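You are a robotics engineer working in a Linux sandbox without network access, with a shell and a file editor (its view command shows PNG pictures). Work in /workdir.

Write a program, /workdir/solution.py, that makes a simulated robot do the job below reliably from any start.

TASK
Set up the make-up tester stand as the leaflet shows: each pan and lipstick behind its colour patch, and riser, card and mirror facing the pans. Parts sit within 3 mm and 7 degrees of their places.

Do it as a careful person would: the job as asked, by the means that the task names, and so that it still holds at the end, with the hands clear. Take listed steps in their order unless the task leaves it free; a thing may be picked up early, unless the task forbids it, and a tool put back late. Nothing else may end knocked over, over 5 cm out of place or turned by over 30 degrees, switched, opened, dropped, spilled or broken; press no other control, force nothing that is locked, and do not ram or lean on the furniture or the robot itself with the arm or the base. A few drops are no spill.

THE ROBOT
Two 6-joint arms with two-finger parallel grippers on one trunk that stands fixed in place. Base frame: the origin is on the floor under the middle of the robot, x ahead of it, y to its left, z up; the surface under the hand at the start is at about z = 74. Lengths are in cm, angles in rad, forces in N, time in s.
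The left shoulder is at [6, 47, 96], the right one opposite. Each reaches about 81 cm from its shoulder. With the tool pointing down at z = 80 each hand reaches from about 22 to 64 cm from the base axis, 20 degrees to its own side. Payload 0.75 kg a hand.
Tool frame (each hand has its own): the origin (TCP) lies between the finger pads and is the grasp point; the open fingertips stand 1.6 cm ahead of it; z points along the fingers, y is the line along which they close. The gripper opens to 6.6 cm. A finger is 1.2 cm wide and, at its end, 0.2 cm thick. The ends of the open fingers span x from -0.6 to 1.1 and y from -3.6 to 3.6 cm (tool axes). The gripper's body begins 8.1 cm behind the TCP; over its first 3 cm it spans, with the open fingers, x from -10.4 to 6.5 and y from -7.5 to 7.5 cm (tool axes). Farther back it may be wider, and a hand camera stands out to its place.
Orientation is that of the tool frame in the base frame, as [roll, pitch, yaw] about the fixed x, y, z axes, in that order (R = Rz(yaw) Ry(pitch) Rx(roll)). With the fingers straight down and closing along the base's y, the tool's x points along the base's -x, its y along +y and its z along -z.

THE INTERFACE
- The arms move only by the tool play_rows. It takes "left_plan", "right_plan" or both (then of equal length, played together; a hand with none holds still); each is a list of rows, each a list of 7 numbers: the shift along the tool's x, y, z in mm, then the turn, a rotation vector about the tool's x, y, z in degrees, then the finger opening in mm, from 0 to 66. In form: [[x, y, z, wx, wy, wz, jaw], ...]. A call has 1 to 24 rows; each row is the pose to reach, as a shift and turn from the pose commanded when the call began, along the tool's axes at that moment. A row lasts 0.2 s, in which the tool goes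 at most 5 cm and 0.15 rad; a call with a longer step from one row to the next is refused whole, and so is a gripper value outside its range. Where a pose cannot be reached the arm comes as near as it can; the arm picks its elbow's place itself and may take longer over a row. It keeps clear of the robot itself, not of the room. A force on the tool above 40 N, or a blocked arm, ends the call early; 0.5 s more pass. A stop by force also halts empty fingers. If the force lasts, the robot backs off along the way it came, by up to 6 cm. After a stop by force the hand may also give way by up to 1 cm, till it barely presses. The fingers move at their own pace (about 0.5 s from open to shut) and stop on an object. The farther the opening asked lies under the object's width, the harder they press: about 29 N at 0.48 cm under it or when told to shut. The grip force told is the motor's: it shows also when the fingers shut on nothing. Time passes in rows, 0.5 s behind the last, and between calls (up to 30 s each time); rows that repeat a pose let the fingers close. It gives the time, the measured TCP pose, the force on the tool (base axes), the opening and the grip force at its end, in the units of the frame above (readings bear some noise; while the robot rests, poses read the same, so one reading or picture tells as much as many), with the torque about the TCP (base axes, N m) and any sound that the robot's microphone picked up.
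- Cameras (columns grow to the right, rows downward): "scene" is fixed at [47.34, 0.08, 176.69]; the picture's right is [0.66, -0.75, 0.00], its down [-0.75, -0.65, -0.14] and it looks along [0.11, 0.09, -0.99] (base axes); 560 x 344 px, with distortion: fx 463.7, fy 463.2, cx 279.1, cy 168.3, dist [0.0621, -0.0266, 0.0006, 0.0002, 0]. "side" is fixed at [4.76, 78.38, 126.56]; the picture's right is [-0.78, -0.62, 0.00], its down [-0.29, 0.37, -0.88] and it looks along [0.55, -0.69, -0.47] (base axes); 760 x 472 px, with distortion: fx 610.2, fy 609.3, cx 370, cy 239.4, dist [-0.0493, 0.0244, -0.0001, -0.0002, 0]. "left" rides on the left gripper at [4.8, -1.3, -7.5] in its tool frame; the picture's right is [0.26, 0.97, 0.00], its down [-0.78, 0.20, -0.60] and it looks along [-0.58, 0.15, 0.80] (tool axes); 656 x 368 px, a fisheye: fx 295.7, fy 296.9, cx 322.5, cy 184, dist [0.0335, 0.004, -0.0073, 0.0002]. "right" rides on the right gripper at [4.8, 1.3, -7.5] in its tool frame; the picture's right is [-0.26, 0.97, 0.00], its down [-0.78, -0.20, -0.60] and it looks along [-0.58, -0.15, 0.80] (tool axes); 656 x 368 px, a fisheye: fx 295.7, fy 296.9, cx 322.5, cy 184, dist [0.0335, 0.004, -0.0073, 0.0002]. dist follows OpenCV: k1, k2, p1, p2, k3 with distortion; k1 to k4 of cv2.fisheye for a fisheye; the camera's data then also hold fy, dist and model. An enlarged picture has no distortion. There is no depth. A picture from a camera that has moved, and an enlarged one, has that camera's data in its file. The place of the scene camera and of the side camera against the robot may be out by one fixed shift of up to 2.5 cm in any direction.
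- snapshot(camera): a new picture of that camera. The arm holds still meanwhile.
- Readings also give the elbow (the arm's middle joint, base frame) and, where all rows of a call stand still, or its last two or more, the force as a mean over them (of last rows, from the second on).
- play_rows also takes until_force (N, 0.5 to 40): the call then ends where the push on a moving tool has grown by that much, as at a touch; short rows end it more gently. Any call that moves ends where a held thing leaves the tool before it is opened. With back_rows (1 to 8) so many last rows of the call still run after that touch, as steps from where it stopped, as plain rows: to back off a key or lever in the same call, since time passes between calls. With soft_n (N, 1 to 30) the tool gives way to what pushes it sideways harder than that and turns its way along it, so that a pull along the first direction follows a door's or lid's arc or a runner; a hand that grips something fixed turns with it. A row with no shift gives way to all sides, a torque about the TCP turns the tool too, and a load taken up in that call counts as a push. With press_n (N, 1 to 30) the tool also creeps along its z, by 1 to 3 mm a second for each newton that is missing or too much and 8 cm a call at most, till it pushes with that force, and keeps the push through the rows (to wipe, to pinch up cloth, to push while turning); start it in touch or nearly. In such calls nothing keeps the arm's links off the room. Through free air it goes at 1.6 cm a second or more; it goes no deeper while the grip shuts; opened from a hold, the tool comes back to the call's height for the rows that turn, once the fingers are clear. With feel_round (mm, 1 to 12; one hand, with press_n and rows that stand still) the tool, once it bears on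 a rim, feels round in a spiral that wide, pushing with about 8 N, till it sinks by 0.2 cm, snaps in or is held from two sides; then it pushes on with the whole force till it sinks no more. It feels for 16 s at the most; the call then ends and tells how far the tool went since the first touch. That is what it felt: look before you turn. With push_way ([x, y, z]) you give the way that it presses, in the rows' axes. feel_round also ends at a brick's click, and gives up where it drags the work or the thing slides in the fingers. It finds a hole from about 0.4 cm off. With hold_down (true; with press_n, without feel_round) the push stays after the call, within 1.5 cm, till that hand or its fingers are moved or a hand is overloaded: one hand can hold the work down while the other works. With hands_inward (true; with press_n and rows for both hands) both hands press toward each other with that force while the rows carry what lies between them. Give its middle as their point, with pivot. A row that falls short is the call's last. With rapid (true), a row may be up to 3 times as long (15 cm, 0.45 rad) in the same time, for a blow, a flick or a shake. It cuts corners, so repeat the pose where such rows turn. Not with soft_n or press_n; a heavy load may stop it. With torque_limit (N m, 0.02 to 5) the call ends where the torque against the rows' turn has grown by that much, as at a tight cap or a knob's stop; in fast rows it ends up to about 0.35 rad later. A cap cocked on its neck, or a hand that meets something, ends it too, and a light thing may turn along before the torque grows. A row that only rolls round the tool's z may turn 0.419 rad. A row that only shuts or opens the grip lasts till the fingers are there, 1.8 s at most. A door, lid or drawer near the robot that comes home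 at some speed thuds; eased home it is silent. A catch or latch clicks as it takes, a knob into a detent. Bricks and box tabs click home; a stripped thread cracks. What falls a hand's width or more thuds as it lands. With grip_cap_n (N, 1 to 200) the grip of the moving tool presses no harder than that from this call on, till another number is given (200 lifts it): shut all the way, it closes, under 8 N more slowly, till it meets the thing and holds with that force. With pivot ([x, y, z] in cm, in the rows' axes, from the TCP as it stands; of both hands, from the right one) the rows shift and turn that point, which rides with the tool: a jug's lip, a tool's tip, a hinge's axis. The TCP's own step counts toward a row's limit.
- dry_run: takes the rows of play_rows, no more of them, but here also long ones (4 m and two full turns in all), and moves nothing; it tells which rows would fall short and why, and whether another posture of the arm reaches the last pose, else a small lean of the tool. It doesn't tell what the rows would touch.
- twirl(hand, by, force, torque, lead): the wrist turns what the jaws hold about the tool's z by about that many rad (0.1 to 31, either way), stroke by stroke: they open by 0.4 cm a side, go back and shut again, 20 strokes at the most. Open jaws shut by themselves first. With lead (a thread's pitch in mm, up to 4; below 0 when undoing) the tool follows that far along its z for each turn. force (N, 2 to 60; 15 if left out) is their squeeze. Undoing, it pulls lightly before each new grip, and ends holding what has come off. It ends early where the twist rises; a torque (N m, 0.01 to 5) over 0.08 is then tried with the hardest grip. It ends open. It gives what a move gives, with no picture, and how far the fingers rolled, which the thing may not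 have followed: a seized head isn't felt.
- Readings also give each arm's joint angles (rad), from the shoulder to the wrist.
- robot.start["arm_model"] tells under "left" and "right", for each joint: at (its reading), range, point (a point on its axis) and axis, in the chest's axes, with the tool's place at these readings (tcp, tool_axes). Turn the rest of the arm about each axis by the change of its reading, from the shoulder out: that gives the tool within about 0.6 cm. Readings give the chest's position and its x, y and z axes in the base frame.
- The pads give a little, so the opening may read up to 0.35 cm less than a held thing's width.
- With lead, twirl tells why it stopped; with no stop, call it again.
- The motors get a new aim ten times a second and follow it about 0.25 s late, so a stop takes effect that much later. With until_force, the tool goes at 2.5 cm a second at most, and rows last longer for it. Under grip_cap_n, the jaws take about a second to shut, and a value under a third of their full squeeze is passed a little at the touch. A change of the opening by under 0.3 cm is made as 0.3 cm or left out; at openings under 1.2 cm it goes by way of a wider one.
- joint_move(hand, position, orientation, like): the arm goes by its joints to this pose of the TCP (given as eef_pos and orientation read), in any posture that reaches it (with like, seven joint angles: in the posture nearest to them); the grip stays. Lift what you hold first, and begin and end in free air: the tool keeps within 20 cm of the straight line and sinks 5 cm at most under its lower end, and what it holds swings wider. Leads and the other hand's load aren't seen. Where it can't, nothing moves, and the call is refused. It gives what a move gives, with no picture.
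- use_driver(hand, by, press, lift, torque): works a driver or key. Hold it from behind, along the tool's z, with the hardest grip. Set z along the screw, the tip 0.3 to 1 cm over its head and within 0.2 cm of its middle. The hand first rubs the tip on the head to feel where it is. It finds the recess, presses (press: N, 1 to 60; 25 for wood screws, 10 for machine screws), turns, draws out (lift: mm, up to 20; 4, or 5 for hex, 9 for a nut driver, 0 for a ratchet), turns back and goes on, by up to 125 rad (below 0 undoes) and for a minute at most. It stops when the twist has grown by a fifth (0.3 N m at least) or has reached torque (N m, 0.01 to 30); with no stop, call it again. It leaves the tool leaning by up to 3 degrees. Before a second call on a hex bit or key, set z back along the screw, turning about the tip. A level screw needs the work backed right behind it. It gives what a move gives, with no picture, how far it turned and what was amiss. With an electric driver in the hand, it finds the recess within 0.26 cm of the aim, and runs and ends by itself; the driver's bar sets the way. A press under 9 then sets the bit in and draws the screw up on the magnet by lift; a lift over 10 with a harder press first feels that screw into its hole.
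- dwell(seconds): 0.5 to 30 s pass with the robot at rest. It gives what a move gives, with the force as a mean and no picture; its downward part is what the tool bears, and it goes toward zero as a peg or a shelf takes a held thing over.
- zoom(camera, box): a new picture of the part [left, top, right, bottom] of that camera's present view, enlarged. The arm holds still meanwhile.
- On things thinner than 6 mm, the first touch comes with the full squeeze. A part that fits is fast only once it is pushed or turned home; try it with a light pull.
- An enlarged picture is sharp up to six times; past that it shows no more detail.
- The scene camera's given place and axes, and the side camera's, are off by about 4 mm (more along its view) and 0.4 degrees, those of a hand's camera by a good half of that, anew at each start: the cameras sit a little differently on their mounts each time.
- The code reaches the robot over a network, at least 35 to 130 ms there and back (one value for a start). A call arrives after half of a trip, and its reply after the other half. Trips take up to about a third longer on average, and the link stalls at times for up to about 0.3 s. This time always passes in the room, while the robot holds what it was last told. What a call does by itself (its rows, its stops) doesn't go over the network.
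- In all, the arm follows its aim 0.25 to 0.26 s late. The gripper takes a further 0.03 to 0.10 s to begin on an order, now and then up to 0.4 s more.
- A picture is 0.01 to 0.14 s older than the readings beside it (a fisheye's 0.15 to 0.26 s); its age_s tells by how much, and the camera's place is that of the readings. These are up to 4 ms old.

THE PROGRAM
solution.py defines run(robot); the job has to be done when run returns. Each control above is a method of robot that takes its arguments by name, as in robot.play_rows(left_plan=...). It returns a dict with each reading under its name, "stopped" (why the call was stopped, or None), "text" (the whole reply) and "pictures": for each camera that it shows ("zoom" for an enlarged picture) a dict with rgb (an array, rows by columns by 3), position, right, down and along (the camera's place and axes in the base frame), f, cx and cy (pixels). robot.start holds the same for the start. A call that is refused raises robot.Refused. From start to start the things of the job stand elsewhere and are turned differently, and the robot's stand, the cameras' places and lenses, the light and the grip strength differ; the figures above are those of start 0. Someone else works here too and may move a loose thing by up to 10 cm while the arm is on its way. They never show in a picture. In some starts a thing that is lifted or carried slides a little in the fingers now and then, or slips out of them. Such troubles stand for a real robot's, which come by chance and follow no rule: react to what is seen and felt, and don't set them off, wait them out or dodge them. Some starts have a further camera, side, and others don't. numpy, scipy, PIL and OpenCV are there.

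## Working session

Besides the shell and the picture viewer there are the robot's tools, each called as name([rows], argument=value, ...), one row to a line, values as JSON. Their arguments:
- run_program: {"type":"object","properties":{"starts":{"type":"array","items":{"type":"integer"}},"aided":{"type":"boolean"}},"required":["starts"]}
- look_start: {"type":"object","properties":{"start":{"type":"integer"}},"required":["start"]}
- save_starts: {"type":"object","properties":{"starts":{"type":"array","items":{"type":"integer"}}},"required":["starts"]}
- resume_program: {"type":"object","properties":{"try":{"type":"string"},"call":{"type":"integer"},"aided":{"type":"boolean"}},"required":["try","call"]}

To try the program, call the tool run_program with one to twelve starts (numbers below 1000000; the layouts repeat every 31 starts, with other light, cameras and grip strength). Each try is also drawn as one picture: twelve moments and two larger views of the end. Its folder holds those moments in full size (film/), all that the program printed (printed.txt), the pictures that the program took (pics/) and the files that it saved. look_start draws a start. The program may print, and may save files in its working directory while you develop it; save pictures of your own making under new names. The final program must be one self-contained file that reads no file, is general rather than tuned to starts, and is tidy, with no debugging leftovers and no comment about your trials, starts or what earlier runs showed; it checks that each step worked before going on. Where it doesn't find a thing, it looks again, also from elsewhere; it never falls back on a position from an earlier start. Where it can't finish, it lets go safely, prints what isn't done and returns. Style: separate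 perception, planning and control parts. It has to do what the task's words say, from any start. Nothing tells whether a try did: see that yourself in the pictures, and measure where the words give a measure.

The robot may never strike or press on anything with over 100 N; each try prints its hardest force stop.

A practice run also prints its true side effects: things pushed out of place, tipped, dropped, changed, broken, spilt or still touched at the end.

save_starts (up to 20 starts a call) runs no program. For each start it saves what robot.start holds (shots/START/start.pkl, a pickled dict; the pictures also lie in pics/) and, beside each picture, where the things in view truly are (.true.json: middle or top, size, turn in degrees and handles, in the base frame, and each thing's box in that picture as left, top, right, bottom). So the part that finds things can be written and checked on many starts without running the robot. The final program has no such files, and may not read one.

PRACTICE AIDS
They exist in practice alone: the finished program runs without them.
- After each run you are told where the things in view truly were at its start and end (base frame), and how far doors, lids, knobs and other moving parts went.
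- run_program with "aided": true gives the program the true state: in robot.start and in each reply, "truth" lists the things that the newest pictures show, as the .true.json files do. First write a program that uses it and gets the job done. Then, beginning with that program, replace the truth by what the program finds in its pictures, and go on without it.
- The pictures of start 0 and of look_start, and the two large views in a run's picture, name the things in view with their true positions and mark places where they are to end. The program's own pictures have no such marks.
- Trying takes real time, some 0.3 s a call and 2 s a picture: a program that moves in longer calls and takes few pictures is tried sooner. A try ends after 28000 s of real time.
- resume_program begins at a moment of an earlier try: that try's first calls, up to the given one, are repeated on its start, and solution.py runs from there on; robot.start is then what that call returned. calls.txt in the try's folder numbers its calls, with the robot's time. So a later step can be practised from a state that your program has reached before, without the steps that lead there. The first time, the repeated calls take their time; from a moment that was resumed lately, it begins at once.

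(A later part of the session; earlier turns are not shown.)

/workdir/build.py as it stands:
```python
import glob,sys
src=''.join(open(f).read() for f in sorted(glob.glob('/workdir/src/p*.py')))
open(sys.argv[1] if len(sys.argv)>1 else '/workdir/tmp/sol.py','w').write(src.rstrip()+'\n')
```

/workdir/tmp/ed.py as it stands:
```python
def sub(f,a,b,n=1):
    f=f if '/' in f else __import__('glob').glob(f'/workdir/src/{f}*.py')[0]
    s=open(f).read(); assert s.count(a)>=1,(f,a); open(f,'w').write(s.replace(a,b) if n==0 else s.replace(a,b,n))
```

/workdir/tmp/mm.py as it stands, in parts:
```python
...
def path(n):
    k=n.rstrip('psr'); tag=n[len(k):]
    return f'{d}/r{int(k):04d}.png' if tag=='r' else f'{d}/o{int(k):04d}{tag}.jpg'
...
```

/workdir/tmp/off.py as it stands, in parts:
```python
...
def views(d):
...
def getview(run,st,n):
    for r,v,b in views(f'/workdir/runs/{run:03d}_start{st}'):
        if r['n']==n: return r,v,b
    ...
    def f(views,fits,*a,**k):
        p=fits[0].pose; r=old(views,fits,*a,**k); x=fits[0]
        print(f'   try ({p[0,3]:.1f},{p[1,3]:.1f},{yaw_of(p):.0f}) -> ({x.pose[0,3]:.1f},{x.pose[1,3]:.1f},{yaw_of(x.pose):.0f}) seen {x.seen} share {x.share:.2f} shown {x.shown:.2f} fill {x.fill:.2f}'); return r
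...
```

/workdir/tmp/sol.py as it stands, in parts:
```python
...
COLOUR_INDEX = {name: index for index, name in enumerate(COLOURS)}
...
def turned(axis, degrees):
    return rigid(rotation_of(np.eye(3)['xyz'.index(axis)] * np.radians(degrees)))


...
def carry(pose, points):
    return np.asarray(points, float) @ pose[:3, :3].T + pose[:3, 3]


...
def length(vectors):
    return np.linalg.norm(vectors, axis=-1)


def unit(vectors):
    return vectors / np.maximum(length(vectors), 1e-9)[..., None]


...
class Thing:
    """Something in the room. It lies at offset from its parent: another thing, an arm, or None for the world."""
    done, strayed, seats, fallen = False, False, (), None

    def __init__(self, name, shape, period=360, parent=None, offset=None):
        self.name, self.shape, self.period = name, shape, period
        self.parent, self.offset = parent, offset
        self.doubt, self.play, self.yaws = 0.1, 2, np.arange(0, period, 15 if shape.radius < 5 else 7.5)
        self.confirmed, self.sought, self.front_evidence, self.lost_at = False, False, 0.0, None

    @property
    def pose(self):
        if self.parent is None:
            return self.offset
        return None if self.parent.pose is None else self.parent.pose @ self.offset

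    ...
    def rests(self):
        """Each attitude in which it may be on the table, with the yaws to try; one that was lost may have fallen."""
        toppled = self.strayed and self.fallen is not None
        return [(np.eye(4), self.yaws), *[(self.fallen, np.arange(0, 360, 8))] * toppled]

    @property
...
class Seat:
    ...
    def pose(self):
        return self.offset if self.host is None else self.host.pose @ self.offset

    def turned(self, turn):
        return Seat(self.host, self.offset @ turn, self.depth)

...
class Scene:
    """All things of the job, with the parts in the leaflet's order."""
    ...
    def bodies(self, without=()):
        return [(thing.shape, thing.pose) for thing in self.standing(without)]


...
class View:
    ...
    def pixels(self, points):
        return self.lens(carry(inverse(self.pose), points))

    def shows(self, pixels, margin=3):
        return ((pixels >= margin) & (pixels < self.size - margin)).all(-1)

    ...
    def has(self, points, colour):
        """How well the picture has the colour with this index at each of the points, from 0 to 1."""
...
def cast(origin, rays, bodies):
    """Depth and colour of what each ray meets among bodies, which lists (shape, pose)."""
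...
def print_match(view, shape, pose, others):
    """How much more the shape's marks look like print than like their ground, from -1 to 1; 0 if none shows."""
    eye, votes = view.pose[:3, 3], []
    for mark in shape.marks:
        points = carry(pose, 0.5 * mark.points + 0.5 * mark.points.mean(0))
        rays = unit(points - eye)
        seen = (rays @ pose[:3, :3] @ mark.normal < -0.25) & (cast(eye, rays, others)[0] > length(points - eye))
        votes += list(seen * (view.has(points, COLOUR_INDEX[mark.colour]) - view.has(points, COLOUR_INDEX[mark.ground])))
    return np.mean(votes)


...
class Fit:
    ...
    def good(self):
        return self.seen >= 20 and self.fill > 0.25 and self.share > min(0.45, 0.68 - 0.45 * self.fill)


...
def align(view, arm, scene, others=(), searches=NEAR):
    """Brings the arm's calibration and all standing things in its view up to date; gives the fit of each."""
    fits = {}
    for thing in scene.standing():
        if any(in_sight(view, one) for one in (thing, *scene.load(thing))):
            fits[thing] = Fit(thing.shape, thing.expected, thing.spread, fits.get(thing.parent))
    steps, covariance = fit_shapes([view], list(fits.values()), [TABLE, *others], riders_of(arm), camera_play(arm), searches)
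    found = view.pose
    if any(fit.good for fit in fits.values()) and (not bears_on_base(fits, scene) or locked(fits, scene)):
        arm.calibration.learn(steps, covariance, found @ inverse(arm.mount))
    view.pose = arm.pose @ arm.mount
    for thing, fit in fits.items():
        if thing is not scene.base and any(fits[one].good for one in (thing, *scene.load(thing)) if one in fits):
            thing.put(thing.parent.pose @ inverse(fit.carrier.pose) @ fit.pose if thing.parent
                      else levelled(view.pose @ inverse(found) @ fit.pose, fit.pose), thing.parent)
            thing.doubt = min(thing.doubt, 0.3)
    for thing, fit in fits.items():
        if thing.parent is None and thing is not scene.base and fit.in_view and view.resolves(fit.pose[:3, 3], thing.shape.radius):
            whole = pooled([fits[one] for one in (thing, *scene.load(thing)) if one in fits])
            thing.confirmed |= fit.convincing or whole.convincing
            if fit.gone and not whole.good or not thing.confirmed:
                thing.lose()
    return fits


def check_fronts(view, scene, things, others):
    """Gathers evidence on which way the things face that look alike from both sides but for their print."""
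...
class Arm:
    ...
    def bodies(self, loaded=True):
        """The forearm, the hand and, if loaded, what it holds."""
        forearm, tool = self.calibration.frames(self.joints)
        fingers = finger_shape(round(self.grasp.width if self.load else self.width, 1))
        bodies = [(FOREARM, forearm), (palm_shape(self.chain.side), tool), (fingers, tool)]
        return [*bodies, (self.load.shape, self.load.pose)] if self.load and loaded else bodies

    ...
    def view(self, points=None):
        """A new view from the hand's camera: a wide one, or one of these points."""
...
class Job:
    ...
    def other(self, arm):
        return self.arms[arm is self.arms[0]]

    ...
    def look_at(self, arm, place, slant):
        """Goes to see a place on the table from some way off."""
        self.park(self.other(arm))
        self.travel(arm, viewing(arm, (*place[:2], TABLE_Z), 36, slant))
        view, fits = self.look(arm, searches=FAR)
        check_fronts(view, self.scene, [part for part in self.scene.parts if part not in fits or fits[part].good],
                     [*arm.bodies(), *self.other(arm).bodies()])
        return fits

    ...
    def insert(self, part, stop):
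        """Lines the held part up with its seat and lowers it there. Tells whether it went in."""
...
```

```bash
cd /workdir && cat tmp/short.py tmp/short.json tmp/full.py tmp/dev.py tmp/off.py tmp/pv.py tmp/raw.py
```

```text
import sys; sys.path.insert(0,'/workdir/tmp')
from dev import *
import traceback,json
def run(robot):
    out=sys.stdout; sys.stdout=open('log.txt','w',buffering=1); t0=time.time()
    st=os.getcwd().split('start')[-1]; cfg=json.load(open('/workdir/tmp/short.json')); cfg=cfg.get(st,cfg['*'])
    robot=Spy(robot); hook(robot); oldp=sol.Job.pick; drops=dict(cfg.get('drop',{}))
    def pick(job,part,stop):
        oldp(job,part,stop)
        if part.name in drops:
            rise,tip=drops.pop(part.name); arm=stop.arm
            if rise:
                arm.straight(shifted(z=rise)@arm.pose)
                if part.stand: job.travel(arm,shifted(*(np.array([38,10])-part.pose[:2,3]))@arm.pose)
                arm.straight(turned_about(arm.pose[:3,3],'x',tip)@arm.pose)
            else: arm.straight(arm.pose@part.offset@shifted(z=-HOVER-1)@inverse(part.offset))
            robot.play_rows(**{f'{arm.name}_plan':[[0,0,0,0,0,0,10*arm.grasp.width+12]]*4+[[0,0,0,0,0,0,10*arm.grasp.width+12]]*3}); print('DROPPED',part.name,robot.n)
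            if not rise: arm.jaw=arm.grasp.width+1.2; arm.straight(arm.pose@shifted(z=-7)); arm.jaw=0
    sol.Job.pick=pick
    try:
        job=sol.Job(robot); job.survey()
        for part in job.scene.parts:
            if part.name in cfg['parts']: job.install(part)
        job.inspect(); print('undone',[p.name for p in job.scene.parts if p.name in cfg['parts'] and not p.done])
    except Exception: traceback.print_exc(file=sys.stdout)
    sys.stdout.close(); sys.stdout=out
    L=open('log.txt').read().splitlines()
    print(f'{robot.n} calls {time.time()-t0:.0f}s',' | '.join([l.strip()[:90] for l in L if l.startswith('Trouble')][:8]+L[-1:]))
{"*":{"parts":["riser","card"]},
"63":{"parts":["riser","card","purple lipstick","orange lipstick"],"drop":{"purple lipstick":[2,50],"orange lipstick":[3,-45]}},
"68":{"parts":["riser","card","mirror"],"drop":{"mirror":[1,25]}},
"71":{"parts":["riser","big brush","slim brush"],"drop":{"big brush":[1,25],"slim brush":[1,-25]}},
"74":{"parts":["green pan","blue pan","riser","card","mirror"],"drop":{"green pan":[4,20],"blue pan":[8,45],"card":[0,0],"mirror":[0,0],"riser":[4,10]}}}
import sys; sys.path.insert(0,'/workdir/tmp')
from dev import *
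import traceback
def run(robot):
    out=sys.stdout; sys.stdout=open('log.txt','w',buffering=1); t0=time.time()
    robot=Spy(robot); hook(robot)
    try: sol.run(robot)
    except Exception: traceback.print_exc(file=sys.stdout)
    sys.stdout.close(); sys.stdout=out
    L=open('log.txt').read().splitlines()
    print(f'{robot.n} calls {time.time()-t0:.0f}s cpu {time.process_time():.0f}',{k:round(v) for k,v in TIMES.items()},' | '.join([l.strip()[:90] for l in L if l.startswith('Trouble')][:8]+L[-1:]))
from dbg import *
import sol,time,os
NAMES={'base':'white tester base','riser':'black lipstick riser','big brush':'big blusher brush','slim brush':'slim eyeshadow brush'}
def tname(n): return NAMES.get(n) or n.replace('rose','pink').replace(' pan',' eyeshadow pan').replace(' lipstick',' tester lipstick')
def short(n): return n.replace(' lipstick','L').replace(' pan','P')
TIMES={}
class Spy:
    def __init__(s,robot,n=0): s.r=robot; s.start=robot.start; s.Refused=robot.Refused; s.n=n
    def __getstate__(s): return {'n':s.n,'start':s.start}
    def __setstate__(s,d): s.__dict__.update(d)
    def __getattr__(s,k):
        if k.startswith('__') or k=='r': raise AttributeError(k)
        f=getattr(s.r,k)
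        def g(**a):
            s.n+=1; t=time.time(); r=f(**a); TIMES[k]=TIMES.get(k,0)+time.time()-t; TIMES['n'+k]=TIMES.get('n'+k,0)+1
            if k=='zoom': s.pic=dict(r['pictures']['zoom'])
            elif r['stopped']: print('  STOPPED',s.n,r['stopped'],'|',repr(r['text'][-200:]))
            return r
        return g
def dump(name,obj):
    with open(name,'ab') as f: pickle.dump(obj,f)
def load(name):
    out=[]
    with open(name,'rb') as f:
        while True:
            try: out.append(pickle.load(f))
            except EOFError: return out
def hook(spy,save=True):
    old=sol.align; oldp=sol.fit_part; olds=sol.search_all; oldv=sol.View.__init__; oldi=sol.Job.install
    def init(self,p):
        oldv(self,p); self.n=spy.n
        Image.fromarray(p['rgb']).save(f'r{spy.n:04d}.png',compress_level=1); dump('cams.pkl',(spy.n,{k:v for k,v in p.items() if k!='rgb'}))
    sol.View.__init__=init
    def show(view,bodies,others,tag):
        if save and tag=='s': Image.fromarray(overlay(view,bodies,[TABLE,*others])).save(f'o{view.n:04d}{tag}.jpg',quality=88)
    def align(view,arm,scene,others=(),*a,**k):
        before=arm.pose; t=time.time()
        fits=old(view,arm,scene,others,*a,**k)
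        d=six_of(inverse(before)@arm.pose)
        print(f'  look {view.n} {arm.name[0]} {length(d[:3]):.2f}cm {np.degrees(length(d[3:])):.1f}d',' '.join(f"{short(t.name)}:{f.share:.1f}/{f.fill:.1f}/{f.seen}" for t,f in fits.items() if f.seen>=30 and (not f.good or t is scene.base)),f'{time.time()-t:.1f}s')
        dump('looks.pkl',dict(n=view.n,riders=[p for s,p in arm.bodies()],arm=arm.name,cam=view.pose,tool=arm.pose,width=arm.width,load=arm.load and (arm.load.name,arm.load.pose),fits={t.name:(f.pose,f.seen,f.share,f.fill) for t,f in fits.items()}))
        show(view,[(t.shape,f.pose) for t,f in fits.items()],[*arm.bodies(),*others],'')
        return fits
    def fit_part(views,part,play,others):
        before=part.pose; f=oldp(views,part,play,others); d=six_of(inverse(before)@f.pose)
        print(f'  part {[v.n for v in views]} {f.share:.2f}/{f.fill:.2f}/{f.seen}',d[:3].round(2),np.degrees(d[3:]).round(1))
        dump('looks.pkl',dict(part=part.name,ns=[v.n for v in views],pose=f.pose,before=before))
        for v in views: show(v,[(part.shape,f.pose)],others,'p')
        return f
    def search_all(view,scene,riders=()):
        if not scene.missing: return
        t=time.time(); m=scene.missing; olds(view,scene,riders); new=[x for x in m if x.pose is not None]
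        print('  found',view.n,' '.join(f'{short(x.name)}({x.pose[0,3]:.1f},{x.pose[1,3]:.1f},{yaw_of(x.pose):.0f})' for x in new),f'{time.time()-t:.1f}s')
        show(view,scene.bodies(),[(s,view.pose@p) for s,p in riders],'s')
    def install(job,part):
        if not part.done:
            print('==',part.name,'call',spy.n,flush=True); pickle.dump(job,open(f'job{spy.n}.pkl','wb'))
        return oldi(job,part)
    oldf=sol.Arm.follow
    def follow(arm,path,trust=2.5):
        rec=dict(n=spy.n+1,arm=arm.name,start=arm.joints,goal=np.array(path[-1]),before=arm.ways,free=trust>0,trust=trust,sag=arm.band.sag.copy(),rows=len(path),load=arm.load and arm.load.name,slack=arm.band.slack.copy())
        ok=oldf(arm,path,trust); rec.update(aim=arm.aim,ok=ok,end=arm.joints,ways=arm.ways,state=arm.calibration.state.copy(),width=arm.width); dump('moves.pkl',rec); return ok
    sol.Arm.follow=follow
    sol.align=align; sol.fit_part=fit_part; sol.search_all=search_all; sol.Job.install=install
def resumed(robot,path):
    job=pickle.load(open(path,'rb')); spy=job.robot; spy.r=robot; spy.Refused=robot.Refused; hook(spy); return job
from dev import *
def views(d):
    "yield (n, View with final pose, riders world bodies, look record)"
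    cams=dict(load(d+'/cams.pkl'))
    for r in load(d+'/looks.pkl'):
        if 'cam' not in r: continue
        p=dict(cams[r['n']]); p['rgb']=np.asarray(Image.open(f"{d}/r{r['n']:04d}.png"))
        v=sol.View(p); v.pose=r['cam']; v.n=r['n']
        side=-1 if r['arm']=='left' else 1
        yield r,v,[(palm_shape(side),r['riders'][1]),(finger_shape(round(r['width'],1)),r['riders'][2])]
def getview(run,st,n):
    for r,v,b in views(f'/workdir/runs/{run:03d}_start{st}'):
        if r['n']==n: return r,v,b
def crop(v,point,half,size=400,bodies=(),others=()):
    u=v.pixels(np.array(point,float)[None])[0]; s=size/(2*half)
    im=overlay(v,bodies,others,scale=s) if len(bodies) else cv2.resize(np.uint8(255*np.clip(v.image/1.25,0,1)**0.8),None,fx=s,fy=s,interpolation=cv2.INTER_CUBIC)
    im=np.pad(im,((size,size),(size,size),(0,0))); x,y=np.clip((u*s+size-size/2).astype(int),0,im.shape[0]-size)
    return im[y:y+size,x:x+size]
def rawview(run,st,n):
    d=f'/workdir/runs/{run:03d}_start{st}'; p=dict(dict(load(d+'/cams.pkl'))[n]); p['rgb']=np.asarray(Image.open(f"{d}/r{n:04d}.png")); v=sol.View(p); v.n=n
    return v
def jobat(run,st,n):
    import glob
    fs=sorted(glob.glob(f'/workdir/runs/{run:03d}_start{st}/job*.pkl'),key=lambda f:int(f.split('job')[-1][:-4]))
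    return pickle.load(open([f for f in fs if int(f.split('job')[-1][:-4])<=n][-1],'rb'))
def loud():
    old=sol.fit_shapes
    def f(views,fits,*a,**k):
        p=fits[0].pose; r=old(views,fits,*a,**k); x=fits[0]
        print(f'   try ({p[0,3]:.1f},{p[1,3]:.1f},{yaw_of(p):.0f}) -> ({x.pose[0,3]:.1f},{x.pose[1,3]:.1f},{yaw_of(x.pose):.0f}) seen {x.seen} share {x.share:.2f} shown {x.shown:.2f} fill {x.fill:.2f}'); return r
    sol.fit_shapes=f
def freshscene(run,st,n):
    "a Scene of the present code with the poses of the job saved before call n"
    old=jobat(run,st,n).scene; sc=Scene(); by={t.name:t for t in sc.things}
    for o in old.things:
        t=by[o.name]; t.offset=o.offset; t.parent=by[o.parent.name] if isinstance(o.parent,Thing) else None; t.confirmed=o.confirmed
        if getattr(o,'seated',None): t.seated=Seat(by[o.seated.host.name],o.seated.offset,o.seated.depth)
    sc.by=by
    return sc
def ridersof(v,b): return [(s,inverse(v.pose)@p) for s,p in b]
def edgeplot(v,shape,pose,others,half=None,size=700):
    "outline points: green matched, red weak weight, yellow off"
    o=visible_outline(v,shape,pose,others); px,nm,w=find_edges(v,o,pose,3); u=v.pixels(carry(pose,o.points)); miss=np.abs(((px-u)*nm).sum(1))
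    c=(u.min(0)+u.max(0))/2; half=half or (u.max(0)-u.min(0)).max()/2+12; s=size/(2*half)
    M=np.array([[s,0,size/2-s*c[0]],[0,s,size/2-s*c[1]]]); im=cv2.warpAffine(np.uint8(255*np.clip(v.image/1.25,0,1)**0.8),M,(size,size),flags=cv2.INTER_CUBIC)
    for p,ww,m in zip(u,w,miss): cv2.circle(im,tuple(int(x) for x in M@np.r_[p,1]),1,(0,255,0) if ww>.2 and m<1.6 else (255,0,0) if ww<=.2 else (255,255,0),-1)
    return im
import sys; sys.path.insert(0,'/workdir/tmp')
from off import *
# pv.py RUN START n n sSTART n.. : whole views with all fits drawn
run,st=int(sys.argv[1]),int(sys.argv[2]); sc=Scene(); by={t.name:t for t in sc.things}; ims=[]; A=sys.argv[3:]; k=sum(a[0]!='s' for a in A); S=520 if k<=4 else 420
for a in A:
    if a[0]=='s': st=int(a[1:]); continue
    n=int(a); L=load(f'/workdir/runs/{run:03d}_start{st}/looks.pkl')
    r,v,b=getview(run,st,n); B=[(by[k].shape,f[0]) for k,f in r['fits'].items()]+[(by[p['part']].shape,p['pose']) for p in L if n in p.get('ns',())]
    im=Image.fromarray(overlay(v,B,[TABLE,*b])); im.thumbnail((S,S)); ims.append(np.pad(np.asarray(im),((0,S-im.size[1]),(0,S-im.size[0]),(0,0))))
while len(ims)%2 and len(ims)>3: ims.append(0*ims[0])
Image.fromarray(np.hstack(ims) if len(ims)<4 else np.vstack([np.hstack(ims[:len(ims)//2]),np.hstack(ims[len(ims)//2:])])).save('/workdir/tmp/m.png')
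import sys; sys.path.insert(0,'/workdir/tmp')
from PIL import Image, ImageDraw
import glob
# raw.py RUN START n n sSTART n ...
run=int(sys.argv[1]); st=sys.argv[2]; ims=[]
for a in sys.argv[3:]:
    if a[0]=='s': st=a[1:]; continue
    im=Image.open(f'/workdir/runs/{run:03d}_start{st}/r{int(a):04d}.png').convert('RGB'); im.thumbnail((440,440)); ImageDraw.Draw(im).text((4,4),f'{st}:{a}',fill=(255,0,0)); ims.append(im)
c=min(len(ims),3); rws=(len(ims)+c-1)//c; M=Image.new('RGB',(440*c,440*rws))
for i,im in enumerate(ims): M.paste(im,(440*(i%c),440*(i//c)))
M.save('/workdir/tmp/m.png')
```

```bash
cd /workdir && grep -v "^   sunk\|^   miss" runs/024_start63/log.txt | cut -c1-170 | head -120
```

```text
  look 9 l 0.02cm 0.1d base:0.9/0.9/790 0.4s
  found 9 foot(70.2,-13.8,-122) greenP(47.1,40.7,81) blueP(41.2,30.0,-7) purpleP(62.8,39.0,22) pinkP(47.5,33.1,2) brownP(39.7,24.3,16) orangeP(53.8,34.0,-7) goldP(59.9,31
  look 13 r 0.03cm 0.1d base:0.9/0.9/893 1.3s
  found 13 greyP(42.9,35.4,-0) 4.4s
  look 16 r 0.10cm 0.2d base:0.5/0.9/820 1.8s
  found 16 holder(56.4,-13.7,-81) roseL(39.6,-9.6,34) 5.6s
  look 18 r 0.15cm 0.2d base:0.6/0.9/898 2.9s
  found 18  0.6s
  look 21 l 0.17cm 0.1d base:0.8/1.0/620 0.8s
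  found 21  0.7s
  look 24 r 0.09cm 0.1d base:0.7/0.9/487 1.5s
  found 24 roseL(39.6,-9.6,93) redL(45.0,-0.3,94) 1.4s
  look 26 r 0.04cm 0.1d base:0.8/1.0/492 2.5s
  found 26  0.7s
  look 29 l 0.22cm 0.1d base:0.6/0.9/766 3.1s
  found 29 greyP(42.9,35.3,6) 0.9s
== riser call 29
riser cost 1.05 [('left', 20, 0.0), ('left', 20, 0.0)] 2 0
  look 31 l 0.40cm 0.4d base:0.9/1.0/301 0.4s
  look 33 l 0.07cm 0.1d base:0.8/0.9/137 0.3s
  look 38 l 0.05cm 0.3d base:0.8/0.9/219 0.5s
  look 39 r 0.36cm 0.2d base:0.9/0.8/487 0.3s
  part [38, 39] 0.77/0.94/355 [-0.08  0.02  0.02] [-0.5  0.2  0.1]
  look 43 l 0.03cm 0.1d base:0.9/0.9/175 0.5s
  look 44 r 0.02cm 0.1d base:0.9/0.9/477 0.4s
  part [43, 44] 0.69/0.95/351 [-0.02 -0.    0.01] [-0.1  0.   0. ]
  look 53 l 0.01cm 0.1d base:0.9/0.9/132 0.4s
  look 54 r 0.05cm 0.1d base:0.9/0.8/426 0.3s
  part [53, 54] 0.70/0.92/350 [-0.16  0.01 -0.02] [0.1 0.3 0. ]
  look 58 l 0.02cm 0.0d base:0.8/0.9/181 0.5s
  look 59 r 0.02cm 0.1d base:0.9/0.9/497 0.4s
  part [58, 59] 0.61/0.95/350 [ 0.15 -0.01  0.01] [-0.1 -0.2 -0.1]
  look 65 l 0.08cm 0.2d base:0.8/0.9/525 0.6s
  look 66 r 0.04cm 0.1d base:0.9/0.9/524 leaflet:0.4/0.6/67 0.4s
  part [65, 66] 0.78/0.96/434 [-0. -0. -0.] [-0.  0.  0.]
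   left riser [-0.06 -0.09 -0.01] [-1.2 -0.   0.1] 0.78 0.96 / 0.78 0.96
== card call 66
card cost 2.29 [('right', 45, 0.0), ('left', 45, 0.0)] 3 3
  look 70 r 0.27cm 0.3d base:0.8/0.9/529 0.5s
  look 72 r 0.03cm 0.0d base:0.8/0.9/540 foot:0.7/0.2/124 0.7s
  look 74 r 0.08cm 0.1d base:0.9/0.9/457 foot:0.7/0.1/54 0.4s
  look 82 l 0.43cm 0.6d base:0.7/1.0/645 foot:0.3/0.4/73 0.6s
  part [82] 0.78/0.97/512 [ 0.13 -0.03 -0.16] [-1.2 -0.4  0.3]
  look 85 l 0.21cm 0.1d  0.6s
  part [85] 0.99/0.12/96 [-0.1   0.09 -0.04] [ 0.3 -0.1 -0.5]
Trouble: the card is not where it was.
card cost 1.42 [('right', 45, 0.0), ('left', 45, 0.0)] 3 3
  look 90 l 0.23cm 0.3d base:0.6/0.9/644 0.6s
  part [90] 0.75/0.99/511 [0.04 0.06 0.33] [-0.2  0.1 -0.1]
  look 93 l 0.08cm 0.1d  0.4s
  part [93] 0.49/1.00/51 [ 0.12 -0.18  0.15] [ 0.3  0.  -0.4]
  look 95 l 0.02cm 0.1d brownP:0.9/0.1/65 0.4s
  part [95] 0.45/0.99/55 [ 0.04 -0.03  0.05] [ 0.1  0.1 -0.1]
  look 106 l 0.11cm 0.3d base:0.8/0.8/300 leaflet:0.1/0.9/60 0.5s
  look 107 r 0.24cm 0.4d  0.4s
  part [106, 107] 0.66/0.96/522 [-0.1 -0.1  0.1] [-0.2  0.  -0.1]
  look 111 l 0.03cm 0.2d base:0.9/0.8/290 leaflet:0.0/0.8/58 0.6s
  look 112 r 0.05cm 0.0d  0.4s
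  part [111, 112] 0.56/0.96/500 [-0.    0.05 -0.02] [ 0.3 -0.2  0. ]
  look 116 l 0.07cm 0.1d base:0.9/0.8/330 leaflet:0.1/0.8/60 0.6s
  look 117 r 0.06cm 0.1d  0.3s
  part [116, 117] 0.65/0.92/338 [ 0.05 -0.12  0.06] [-0.6 -0.1 -0. ]
   seen [0.08 0.04 0.22] [-0.5 -0.4  0. ]
  look 120 l 0.04cm 0.1d base:0.9/0.8/400 leaflet:0.1/0.8/66 1.0s
  look 121 r 0.09cm 0.1d base:0.9/1.0/33 0.4s
  part [120, 121] 0.85/0.93/391 [0. 0. 0.] [0. 0. 0.]
   left card [0.04 0.02 0.19] [ 3.4 -0.4 -0.1] 0.85 0.93 / 0.84 0.92
== purple lipstick call 121
purple lipstick cost 0.31 [('right', 25, 0.0), ('right', 25, 0.0)] 2 0
  look 125 r 0.15cm 0.1d base:0.7/0.9/465 mirror:0.3/0.7/49 0.7s
  look 128 r 0.08cm 0.2d base:0.8/0.9/372 0.6s
DROPPED purple lipstick 134
Trouble: the purple lipstick slipped out of the fingers.
  look 139 r 0.22cm 0.3d base:0.5/1.0/529 1.0s
  found 139 purpleL(42.4,-15.8,168) 0.6s
purple lipstick cost 1.29 [('right', 55, 0.0), ('right', 55, 0.0)] 2 0
  look 142 r 0.13cm 0.2d  0.3s
  found 142  0.6s
Trouble: the purple lipstick is not where it was.
  look 145 r 0.11cm 0.1d base:0.9/0.8/215 foot:0.3/0.8/30 0.8s
  found 145 purpleL(42.4,-15.8,168) 0.5s
purple lipstick cost 1.35 [('right', 50, 0.0), ('right', 50, 0.0)] 2 0
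  look 148 r 0.12cm 0.2d redL:0.3/0.7/48 0.2s
  found 148  0.4s
Trouble: the purple lipstick is not where it was.
  look 151 r 0.12cm 0.1d base:0.9/0.9/215 1.1s
  found 151 purpleL(42.4,-15.8,168) 1.1s
purple lipstick cost 1.57 [('right', 60, 0.0), ('right', 60, 0.0)] 2 0
  look 154 r 0.07cm 0.1d  0.2s
  found 154  0.6s
Trouble: the purple lipstick is not where it was.
  look 157 r 0.15cm 0.1d base:0.9/0.9/214 foot:0.3/0.4/33 redL:0.3/0.2/32 0.8s
  found 157 purpleL(42.4,-15.8,168) 0.5s
purple lipstick cost 2.81 [('right', 40, 0.0), ('right', 40, 0.0)] 2 0
  look 159 r 0.14cm 0.3d base:0.9/0.9/166 1.1s
  look 161 r 0.04cm 0.1d base:0.8/0.8/117 holder:0.3/0.9/35 0.6s
  look 168 r 0.08cm 0.3d base:1.0/1.0/496 0.2s
  part [168] 0.59/0.63/88 [ 0.12  0.01 -0.04] [-0.1 -0.1  0. ]
purple lipstick cost 0.21 [('left', 30, 0.0), ('left', 30, 0.0)] 2 0
  look 178 l 0.38cm 0.2d base:0.5/0.9/404 orangeL:0.1/0.6/204 redL:0.2/0.6/89 0.5s
  look 180 l 0.06cm 0.1d base:0.3/0.9/218 0.5s
  look 185 l 0.07cm 0.5d base:0.8/0.8/187 0.3s
  look 186 r 0.24cm 0.0d base:0.9/0.9/402 0.6s
  part [185, 186] 0.62/0.74/231 [-0.18  0.01  0.1 ] [-0.4  0.7 -0.2]
  look 190 l 0.08cm 0.1d base:0.8/0.8/154 0.3s
  look 191 r 0.06cm 0.1d base:0.9/0.9/431 0.6s
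  part [190, 191] 0.69/0.60/230 [0.14 0.07 0.02] [ 0.7 -1.7  0. ]
  look 196 l 0.05cm 0.1d base:0.8/0.8/167 0.3s
  look 197 r 0.02cm 0.1d base:0.9/0.9/430 0.7s
  part [196, 197] 0.67/0.63/230 [-0.1  -0.01  0.02] [0.1 0.4 0.2]
  look 202 l 0.05cm 0.2d base:1.0/0.9/262 0.5s
  look 203 r 0.04cm 0.1d base:0.9/0.9/433 0.8s
  part [202, 203] 0.78/0.85/299 [-0.01 -0.01 -0.  ] [-0.2  0.1  0. ]
   left purple lipstick [-0.08 -0.04 -0.04] [ 0.4 -0.6 -0.5] 0.78 0.85 / 0.78 0.85
== orange lipstick call 203
orange lipstick cost 0.22 [('left', 25, 0.0), ('left', 25, 0.0)] 2 0
  look 205 l 0.14cm 0.1d base:1.0/1.0/180 1.1s
  look 207 l 0.05cm 0.0d base:0.9/1.0/91 0.4s
DROPPED orange lipstick 213
Trouble: the orange lipstick slipped out of the fingers.
```

```bash
cd /workdir && python3 tmp/pv.py 24 63 85 142 148 s68 98
```

```text
(no output)
```

View /workdir/tmp/m.png

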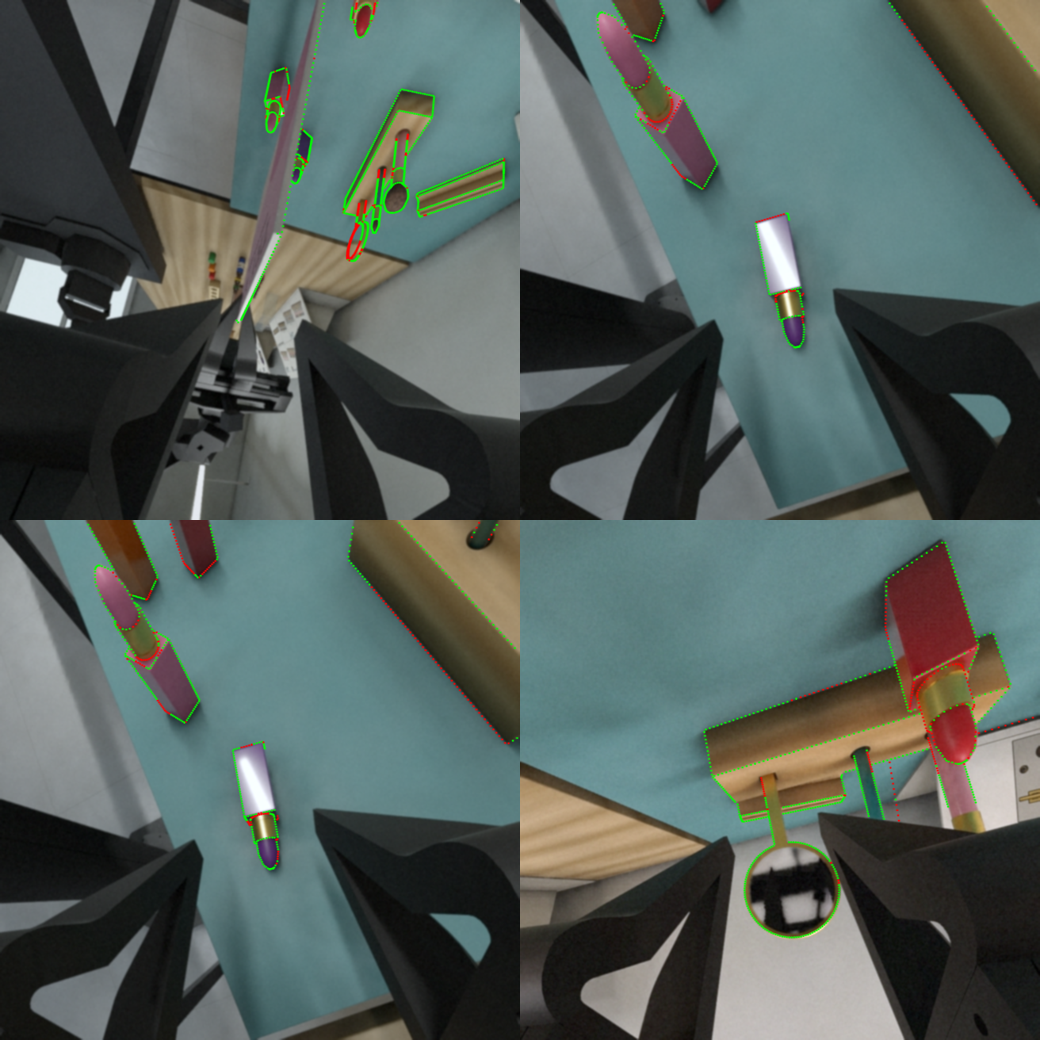

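```bash
cd /workdir && grep -v "^   sunk\|^   miss" runs/024_start68/log.txt | cut -c1-200 | sed -n '/== mirror/,$p' | head -40; python3 - <<'E'
import sys; sys.path.insert(0,'/workdir/tmp')
from off import *
r,v,b=getview(24,68,98)
p=r['fits']['mirror']; print(p[1:], p[0].round(2), v.pose[:3,3])
r,v,b=getview(24,63,142)
print(r['fits']['purple lipstick'][1:])
E
```

```text
== mirror call 94
mirror cost 2.38 [('right', 49, 0.0), ('left', 56, 0.0)] 3 0
  look 98 r 0.06cm 0.2d mirror:0.9/0.2/152 0.2s
  found 98  1.9s
Trouble: the mirror is not where it was.
  look 100 r 0.11cm 0.2d base:0.9/1.0/471 leaflet:0.1/0.3/33 foot:0.4/0.3/208 0.6s
  found 100 holder(59.8,-11.6,-90) 2.3s
mirror cost 2.71 [('right', 75, 0.0), ('left', 56, 0.0)] 3 0
  look 103 r 0.23cm 0.4d base:0.6/0.9/530 purpleP:0.4/0.0/34 slim brush:0.2/0.5/63 1.2s
  look 105 r 0.03cm 0.2d base:0.6/0.9/551 purpleP:0.5/0.0/35 slim brush:0.2/0.5/68 0.8s
DROPPED mirror 112
Trouble: the mirror slipped out of the fingers.
  look 117 r 0.27cm 0.3d base:0.4/0.9/512 0.8s
  found 117  2.6s
  look 119 r 0.07cm 0.2d base:0.5/0.9/568 leaflet:0.2/0.5/35 0.9s
  found 119  2.7s
  look 122 l 0.14cm 0.3d base:0.8/1.0/683 leaflet:0.3/0.8/86 0.9s
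  found 122  3.1s
  look 125 r 0.04cm 0.3d base:0.9/1.0/224 0.8s
  found 125  3.1s
  look 127 r 0.06cm 0.0d base:0.9/0.9/536 0.7s
  found 127  4.0s
  look 130 l 0.18cm 0.3d base:0.5/1.0/541 1.0s
  found 130  3.0s
  look 133 r 0.05cm 0.1d base:0.9/1.0/359 0.6s
  found 133  2.8s
  look 136 l 0.06cm 0.3d base:0.6/1.0/536 0.8s
  found 136  3.1s
  look 139 r 0.05cm 0.3d base:1.0/0.9/310 0.8s
  found 139  2.7s
  look 142 l 0.15cm 0.2d base:0.9/1.0/457 0.6s
  found 142  2.4s
  look 145 r 0.07cm 0.1d base:0.9/0.9/666 0.7s
  found 145  2.7s
  look 147 r 0.03cm 0.1d base:1.0/0.0/39 0.7s
  found 147  3.3s
  look 150 l 0.10cm 0.2d base:0.9/1.0/394 0.5s
  found 150  2.8s
  look 153 r 0.06cm 0.3d base:1.0/0.9/310 0.9s
  found 153  3.1s
(152, np.float64(0.9144736781942522), np.float64(0.17119923153439082)) [[ -0.01  -1.     0.    59.76]
 [  1.    -0.01  -0.   -16.47]
 [  0.     0.     1.    74.41]
 [  0.     0.     0.     1.  ]] [ 45.15 -14.96  85.04]
(139, np.float64(0.7122302107033798), np.float64(0.30539493560791015))
```

```bash
cd /workdir && grep -v "^   sunk\|^   miss" runs/024_start68/log.txt | cut -c1-260 | sed -n '1,16p'; cat > tmp/fr.py <<'E'
import sys,glob; sys.path.insert(0,'/workdir/tmp')
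from off import *
sc=Scene(); by={t.name:t for t in sc.things}
for d in sorted(glob.glob('/workdir/runs/02[0234]_start*')):
    try: first=sorted(int(f.split('job')[-1][:-4]) for f in glob.glob(d+'/job*.pkl'))[0]
    except Exception: continue
    out=[]
    for r,v,b in views(d):
        if r['n']>first+3: break
        if 'mirror' not in r['fits'] or 'holder' not in r['fits']: continue
        p,seen,share,fill=r['fits']['mirror']; h=r['fits']['holder'][0]
        if (p[:3,0]@h[:3,0])<0: p=p@turned('z',180); fl='F'
        else: fl=''
        oth=[(by[k].shape,f[0]) for k,f in r['fits'].items() if k!='mirror']+b
        m=by['mirror'].shape.marks[0]; pts=carry(p,0.5*m.points+0.5*m.points.mean(0)); eye=v.pose[:3,3]; rays=unit(pts-eye)
        vis=(cast(eye,rays,oth)[0]>length(pts-eye))&v.shows(v.pixels(pts)); c=(rays@p[:3,:3]@m.normal).mean()
        if vis.sum()<5: continue
        out.append(f"{r['n']}{fl}:c{c:.1f} g{v.has(pts[vis],COLOUR_INDEX['glass']).mean():.1f} b{v.has(pts[vis],COLOUR_INDEX['brass']).mean():.1f} s{share:.1f}")
    print(d[-11:],' | '.join(out))
E
python3 tmp/fr.py
```

```text
  look 9 l 0.02cm 0.0d base:0.9/0.9/762 0.4s
  found 9 greenP(53.4,42.0,33) blueP(44.3,30.3,-4) purpleP(68.0,43.8,82) pinkP(44.5,40.8,0) brownP(49.6,34.3,38) orangeP(57.0,31.4,4) goldP(61.8,32.6,2) riser(39.3,20.8,90) purpleL(41.5,-10.2,52) orangeL(42.2,5.7,36) roseL(48.0,-10.5,113) 17.4s
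  look 13 r 0.02cm 0.1d base:0.9/0.9/887 0.5s
  found 13  7.2s
  look 16 l 0.57cm 0.5d base:0.8/0.9/841 1.2s
  found 16 holder(59.8,-11.6,-90) orangeL(42.2,5.8,39) redL(54.6,-9.1,17) 13.7s
  look 18 l 0.22cm 0.3d base:0.8/0.9/874 mirror:0.3/0.4/182 1.6s
  found 18 foot(67.7,-15.7,-101) 5.2s
  look 20 l 0.47cm 0.4d base:0.8/1.0/684 1.8s
  found 20 greyP(49.6,47.8,-6) 0.9s
  look 23 r 0.74cm 0.5d base:0.8/0.9/412 mirror:0.4/0.3/128 2.0s
  found 23 orangeL(42.2,5.9,41) 0.7s
== riser call 23
riser cost 1.1 [('left', 20, 0.0), ('left', 20, 0.0)] 2 0
  look 26 l 0.24cm 0.8d base:0.7/1.0/379 card:0.3/0.7/36 mirror:0.3/0.3/170 0.6s
  look 28 l 0.10cm 0.2d base:0.7/0.9/198 mirror:0.2/0.5/90 0.5s
/020_start2 
020_start25 
/020_start3 21:c-0.7 g1.0 b0.0 s0.6 | 24:c-0.5 g0.0 b0.6 s0.3 | 27:c-0.8 g1.0 b0.0 s0.5 | 33:c-0.9 g1.0 b0.0 s0.4 | 39:c-0.4 g1.0 b0.0 s0.6
020_start36 21:c-0.6 g0.9 b0.0 s0.5 | 24:c-0.1 g0.0 b0.4 s0.2
020_start39 18:c-0.6 g1.0 b0.0 s0.5 | 24:c-0.8 g0.7 b0.0 s0.4 | 27:c-0.2 g0.0 b0.2 s0.2
020_start41 21:c-0.6 g1.0 b0.0 s0.5
020_start42 21:c-0.4 g1.0 b0.0 s0.6 | 24:c-0.7 g0.2 b0.5 s0.4
020_start44 22:c-0.1 g0.0 b0.6 s1.0
020_start45 18:c-0.5 g0.9 b0.0 s0.6 | 24:c-0.8 g0.8 b0.0 s0.5
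020_start46 18:c-0.5 g1.0 b0.0 s0.5 | 24:c-0.8 g0.9 b0.0 s0.5
020_start47 22:c-0.1 g0.0 b0.3 s0.3
022_start87 18:c-0.5 g0.9 b0.0 s0.5 | 24:c-0.7 g1.0 b0.0 s0.5 | 26:c-0.5 g1.0 b0.0 s0.5 | 29:c-0.5 g0.0 b0.5 s0.2 | 32:c-0.6 g1.0 b0.0 s0.5 | 38:c-0.8 g0.8 b0.0 s0.4
023_start44 21:c-0.4 g1.0 b0.0 s0.6 | 27:c-0.5 g1.0 b0.0 s0.6
023_start87 21:c-0.5 g1.0 b0.0 s0.4 | 24:c-0.5 g0.7 b0.2 s0.3 | 27:c-0.6 g1.0 b0.0 s0.5 | 33:c-0.8 g1.0 b0.0 s0.5 | 39:c-0.1 g0.0 b0.6 s0.5 | 41:c-0.4 g1.0 b0.0 s0.6 | 47:c-0.5 g0.9 b0.0 s0.4 | 53:c0.1 g0.0 b0.8 s1.0
024_start63 18:c-0.6 g1.0 b0.0 s0.6 | 24:c-0.8 g1.0 b0.0 s0.4 | 26:c-0.7 g0.9 b0.0 s0.5 | 29:c-0.4 g0.0 b0.5 s0.3
024_start68 18F:c-0.5 g0.5 b0.3 s0.3 | 23F:c-0.8 g1.0 b0.0 s0.4 | 26F:c-0.4 g0.1 b0.1 s0.3
024_start71 
024_start74 18:c0.1 g0.0 b0.7 s0.3
```

```bash
cd /workdir && python3 - <<'E'
import sys; sys.path.insert(0,'tmp')
from ed import sub
sub('p25','''        toppled = self.strayed and self.fallen is not None
        return [(np.eye(4), self.yaws), *[(self.fallen, np.arange(0, 360, 8))] * toppled]
''','''        toppled = self.strayed and self.fallen is not None
        return [(np.eye(4), self.yaws)] * (self.stand is None) + [(self.fallen, np.arange(0, 360, 8))] * toppled
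''')
sub('p25',"done, strayed, seats, fallen = False, False, (), None","done, strayed, seats, stand, fallen = False, False, (), None, None")
sub('p30','''        return self.seen >= 20 and self.fill > 0.25 and self.share > min(0.45, 0.68 - 0.45 * self.fill)
''','''        return self.seen >= 20 and self.share > (min(0.45, 0.68 - 0.45 * self.fill) if self.fill > 0.25 else 0.75)
''')
sub('p30','''    """How much more the shape's marks look like print than like their ground, from -1 to 1; 0 if none shows."""
''','''    """How much more the shape's marks look like print than like their ground, from -1 to 1; 0 if none shows.

    Glass may show any colour, so it is known by not having that of its ground all over.
    """
''')
sub('p30','''        votes += list(seen * (view.has(points, COLOUR_INDEX[mark.colour]) - view.has(points, COLOUR_INDEX[mark.ground])))
''','''        printed, ground = (view.has(points, COLOUR_INDEX[colour]) for colour in (mark.colour, mark.ground))
        printed = 1 - np.percentile(ground, 25) if mark.colour == 'glass' else printed
        votes += list(seen * view.shows(view.pixels(points)) * (printed - ground))
''')
sub('p38',"if fit.gone and not whole.good or not thing.confirmed:","if fit.gone and not whole.good or not thing.confirmed and fit.share < 0.7:")
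sub('p70','''        check_fronts(view, self.scene, [part for part in self.scene.parts if part not in fits or fits[part].good],
                     [*arm.bodies(), *self.other(arm).bodies()])
''','''        found = [part for part in self.scene.parts if part.root not in fits or fits[part.root].good]
        check_fronts(view, self.scene, found, [*arm.bodies(), *self.other(arm).bodies()])
''')
E
python3 build.py; grep -n "DROPPED card" -A12 runs/024_start74/log.txt | cut -c1-200;  grep -n "DROPPED mirror" -A12 runs/024_start74/log.txt | cut -c1-200; python3 tmp/pv.py 24 74 197 376 395 s68 117
```

```text
149:DROPPED card 186
150-Trouble: the card slipped out of the fingers.
151-  look 194 l 0.13cm 0.2d base:0.9/1.0/625 0.8s
152-  found 194  1.2s
153-  look 197 r 0.19cm 0.4d base:0.9/0.9/398 mirror:0.1/0.5/139 big brush:0.1/0.1/175 slim brush:0.1/0.2/160 0.7s
154-  found 197  1.1s
155-  look 200 l 0.11cm 0.2d base:0.9/1.0/538 0.7s
156-  found 200  0.9s
157-  look 203 r 0.14cm 0.2d base:1.0/0.9/327 foot:0.3/0.4/118 mirror:0.2/0.5/183 big brush:0.0/0.1/169 slim brush:0.0/0.1/158 0.7s
158-  found 203  1.0s
159-  look 206 l 0.01cm 0.2d base:0.8/1.0/601 0.6s
160-  found 206 card(62.1,34.3,90) 1.1s
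161-  look 208 l 0.06cm 0.1d base:0.8/1.0/320 0.4s
328:DROPPED mirror 389
329-Trouble: the mirror slipped out of the fingers.
330-  look 395 r 0.09cm 0.3d base:1.0/0.9/402 1.0s
331-  found 395  6.9s
332-  look 398 l 0.10cm 0.2d base:0.9/0.9/590 1.6s
333-  found 398  6.2s
334-  look 400 l 0.07cm 0.1d base:0.9/0.9/581 card:0.0/0.2/77 0.9s
335-  found 400  5.1s
336-  look 403 r 0.09cm 0.0d base:1.0/1.0/70 0.7s
337-  found 403  5.6s
338-  look 406 l 0.11cm 0.1d base:0.9/1.0/554 1.6s
339-  found 406  8.6s
340-  look 408 l 0.11cm 0.2d base:0.9/0.9/687 1.2s
```

View /workdir/tmp/m.png

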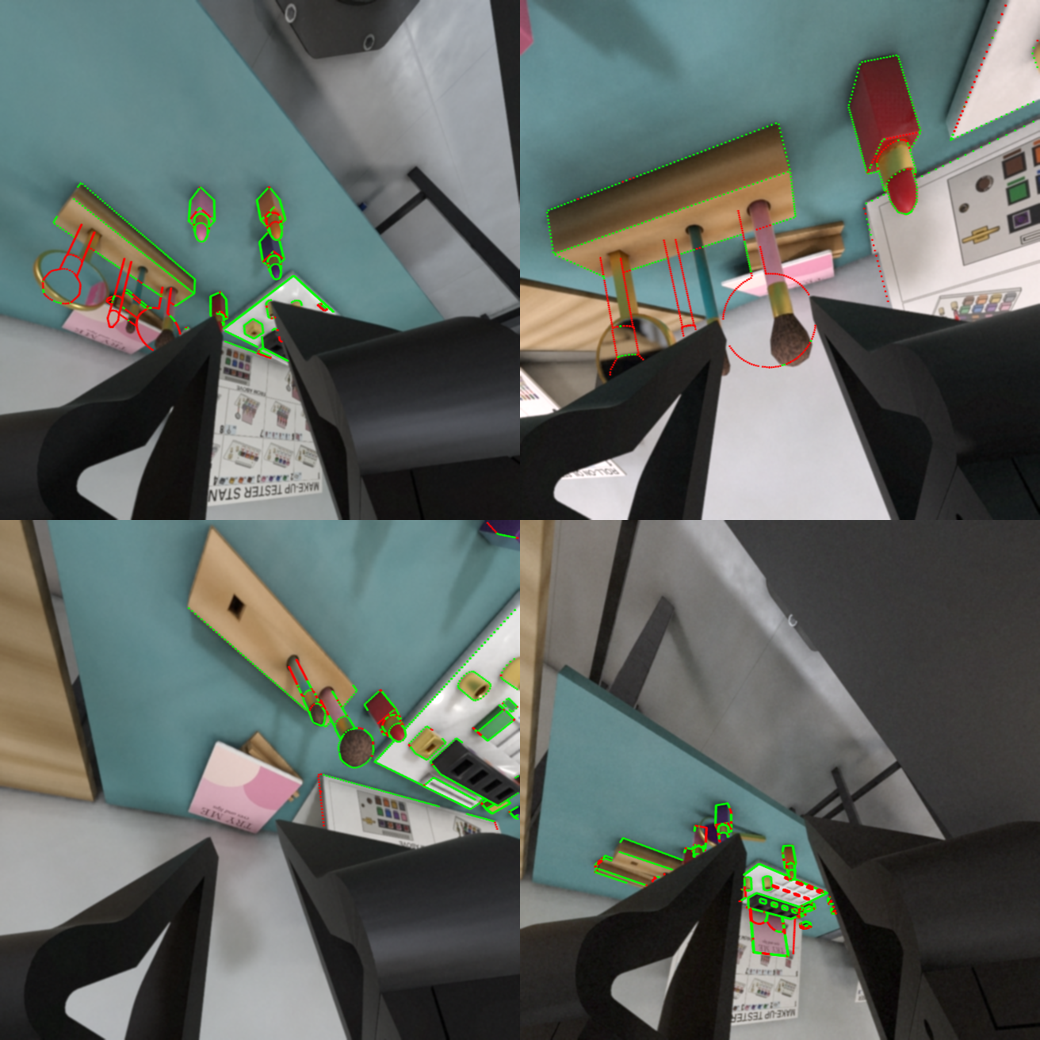

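```bash
cd /workdir && head -14 runs/024_start74/log.txt | cut -c1-330; grep -n "holder\|foot(" runs/024_start74/log.txt | cut -c1-200 | head -30; sed -n '305,328p' runs/024_start74/log.txt | cut -c1-200
```

```text
  look 9 l 0.05cm 0.1d base:0.9/0.9/758 0.2s
  found 9 foot(65.2,-3.4,-111) greenP(51.6,41.6,23) purpleP(57.3,41.2,-3) pinkP(45.4,39.8,17) brownP(43.7,34.0,78) orangeP(52.3,32.2,53) goldP(57.6,32.7,77) riser(33.7,19.3,-86) purpleL(39.5,-1.1,90) 17.7s
  look 13 r 0.08cm 0.2d base:0.9/1.0/851 foot:0.4/0.3/61 card:0.0/0.4/40 0.8s
  found 13 blueP(34.7,33.2,20) greyP(38.6,41.9,92) redL(51.9,-0.9,-24) 8.6s
  look 16 r 0.48cm 0.5d base:0.9/0.9/520 0.7s
  found 16 holder(50.1,-15.2,74) foot(62.7,-9.7,-116) 12.8s
  look 18 r 0.19cm 0.3d mirror:0.3/0.6/50 big brush:0.0/0.1/73 0.5s
  found 18 orangeL(35.9,-4.5,84) roseL(40.5,-10.3,84) 0.6s
== green pan call 18
green pan cost 0.74 [('left', 15, 0.0), ('left', 15, 0.0)] 2 0
  look 21 l 0.21cm 0.4d  0.5s
  look 23 l 0.05cm 0.3d  0.5s
DROPPED green pan 29
Trouble: the green pan slipped out of the fingers.
2:  found 9 foot(65.2,-3.4,-111) greenP(51.6,41.6,23) purpleP(57.3,41.2,-3) pinkP(45.4,39.8,17) brownP(43.7,34.0,78) orangeP(52.3,32.2,53) goldP(57.6,32.7,77) riser(33.7,19.3,-86) purpleL(39.5,-1.1,90
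6:  found 16 holder(50.1,-15.2,74) foot(62.7,-9.7,-116) 12.8s
317:  found 376 holder(50.4,-13.7,-107) foot(62.3,-9.5,62) 3.3s
  found 360 card(44.4,28.2,174) 2.9s
  look 363 r 0.10cm 0.1d base:0.8/1.0/469 foot:0.2/0.2/117 card:0.0/0.1/45 mirror:0.1/0.2/128 big brush:0.0/0.2/173 slim brush:0.1/0.2/160 1.2s
  found 363  0.8s
  look 366 l 0.18cm 0.1d base:0.9/0.9/278 mirror:0.1/0.3/183 big brush:0.1/0.1/34 slim brush:0.2/0.6/161 0.7s
  found 366  0.7s
  look 369 r 0.03cm 0.1d base:0.9/0.9/462 mirror:0.2/0.4/135 big brush:0.0/0.1/153 slim brush:0.0/0.1/158 1.6s
  found 369  1.3s
  look 372 l 0.15cm 0.1d base:1.0/0.9/303 mirror:0.1/0.3/185 big brush:0.1/0.1/38 slim brush:0.0/0.5/162 0.7s
  found 372  0.8s
mirror cost 2.09 [('right', 49, 0.0), ('left', 56, 0.0)] 3 0
  look 376 r 0.42cm 0.5d base:0.5/1.0/74 mirror:0.1/0.3/141 big brush:0.1/0.3/127 slim brush:0.0/0.1/102 0.4s
  found 376  0.9s
  found 376 holder(50.4,-13.7,-107) foot(62.3,-9.5,62) 3.3s
Trouble: the mirror is not where it was.
  look 378 r 0.05cm 0.4d base:0.9/0.9/330 1.7s
  found 378  0.4s
mirror cost 1.24 [('right', 45, 0.0), ('right', 45, 0.0)] 2 0
  look 380 r 0.29cm 0.6d base:0.6/0.9/421 leaflet:0.2/0.9/83 foot:0.4/0.5/175 1.3s
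  found 380  0.7s
  look 382 r 0.05cm 0.1d base:0.6/1.0/454 leaflet:0.3/0.8/87 slim brush:0.3/0.6/63 0.9s
  found 382  0.7s
  look 384 r 0.08cm 0.2d base:0.7/0.9/309 1.4s
  found 384  1.4s
DROPPED mirror 389
```

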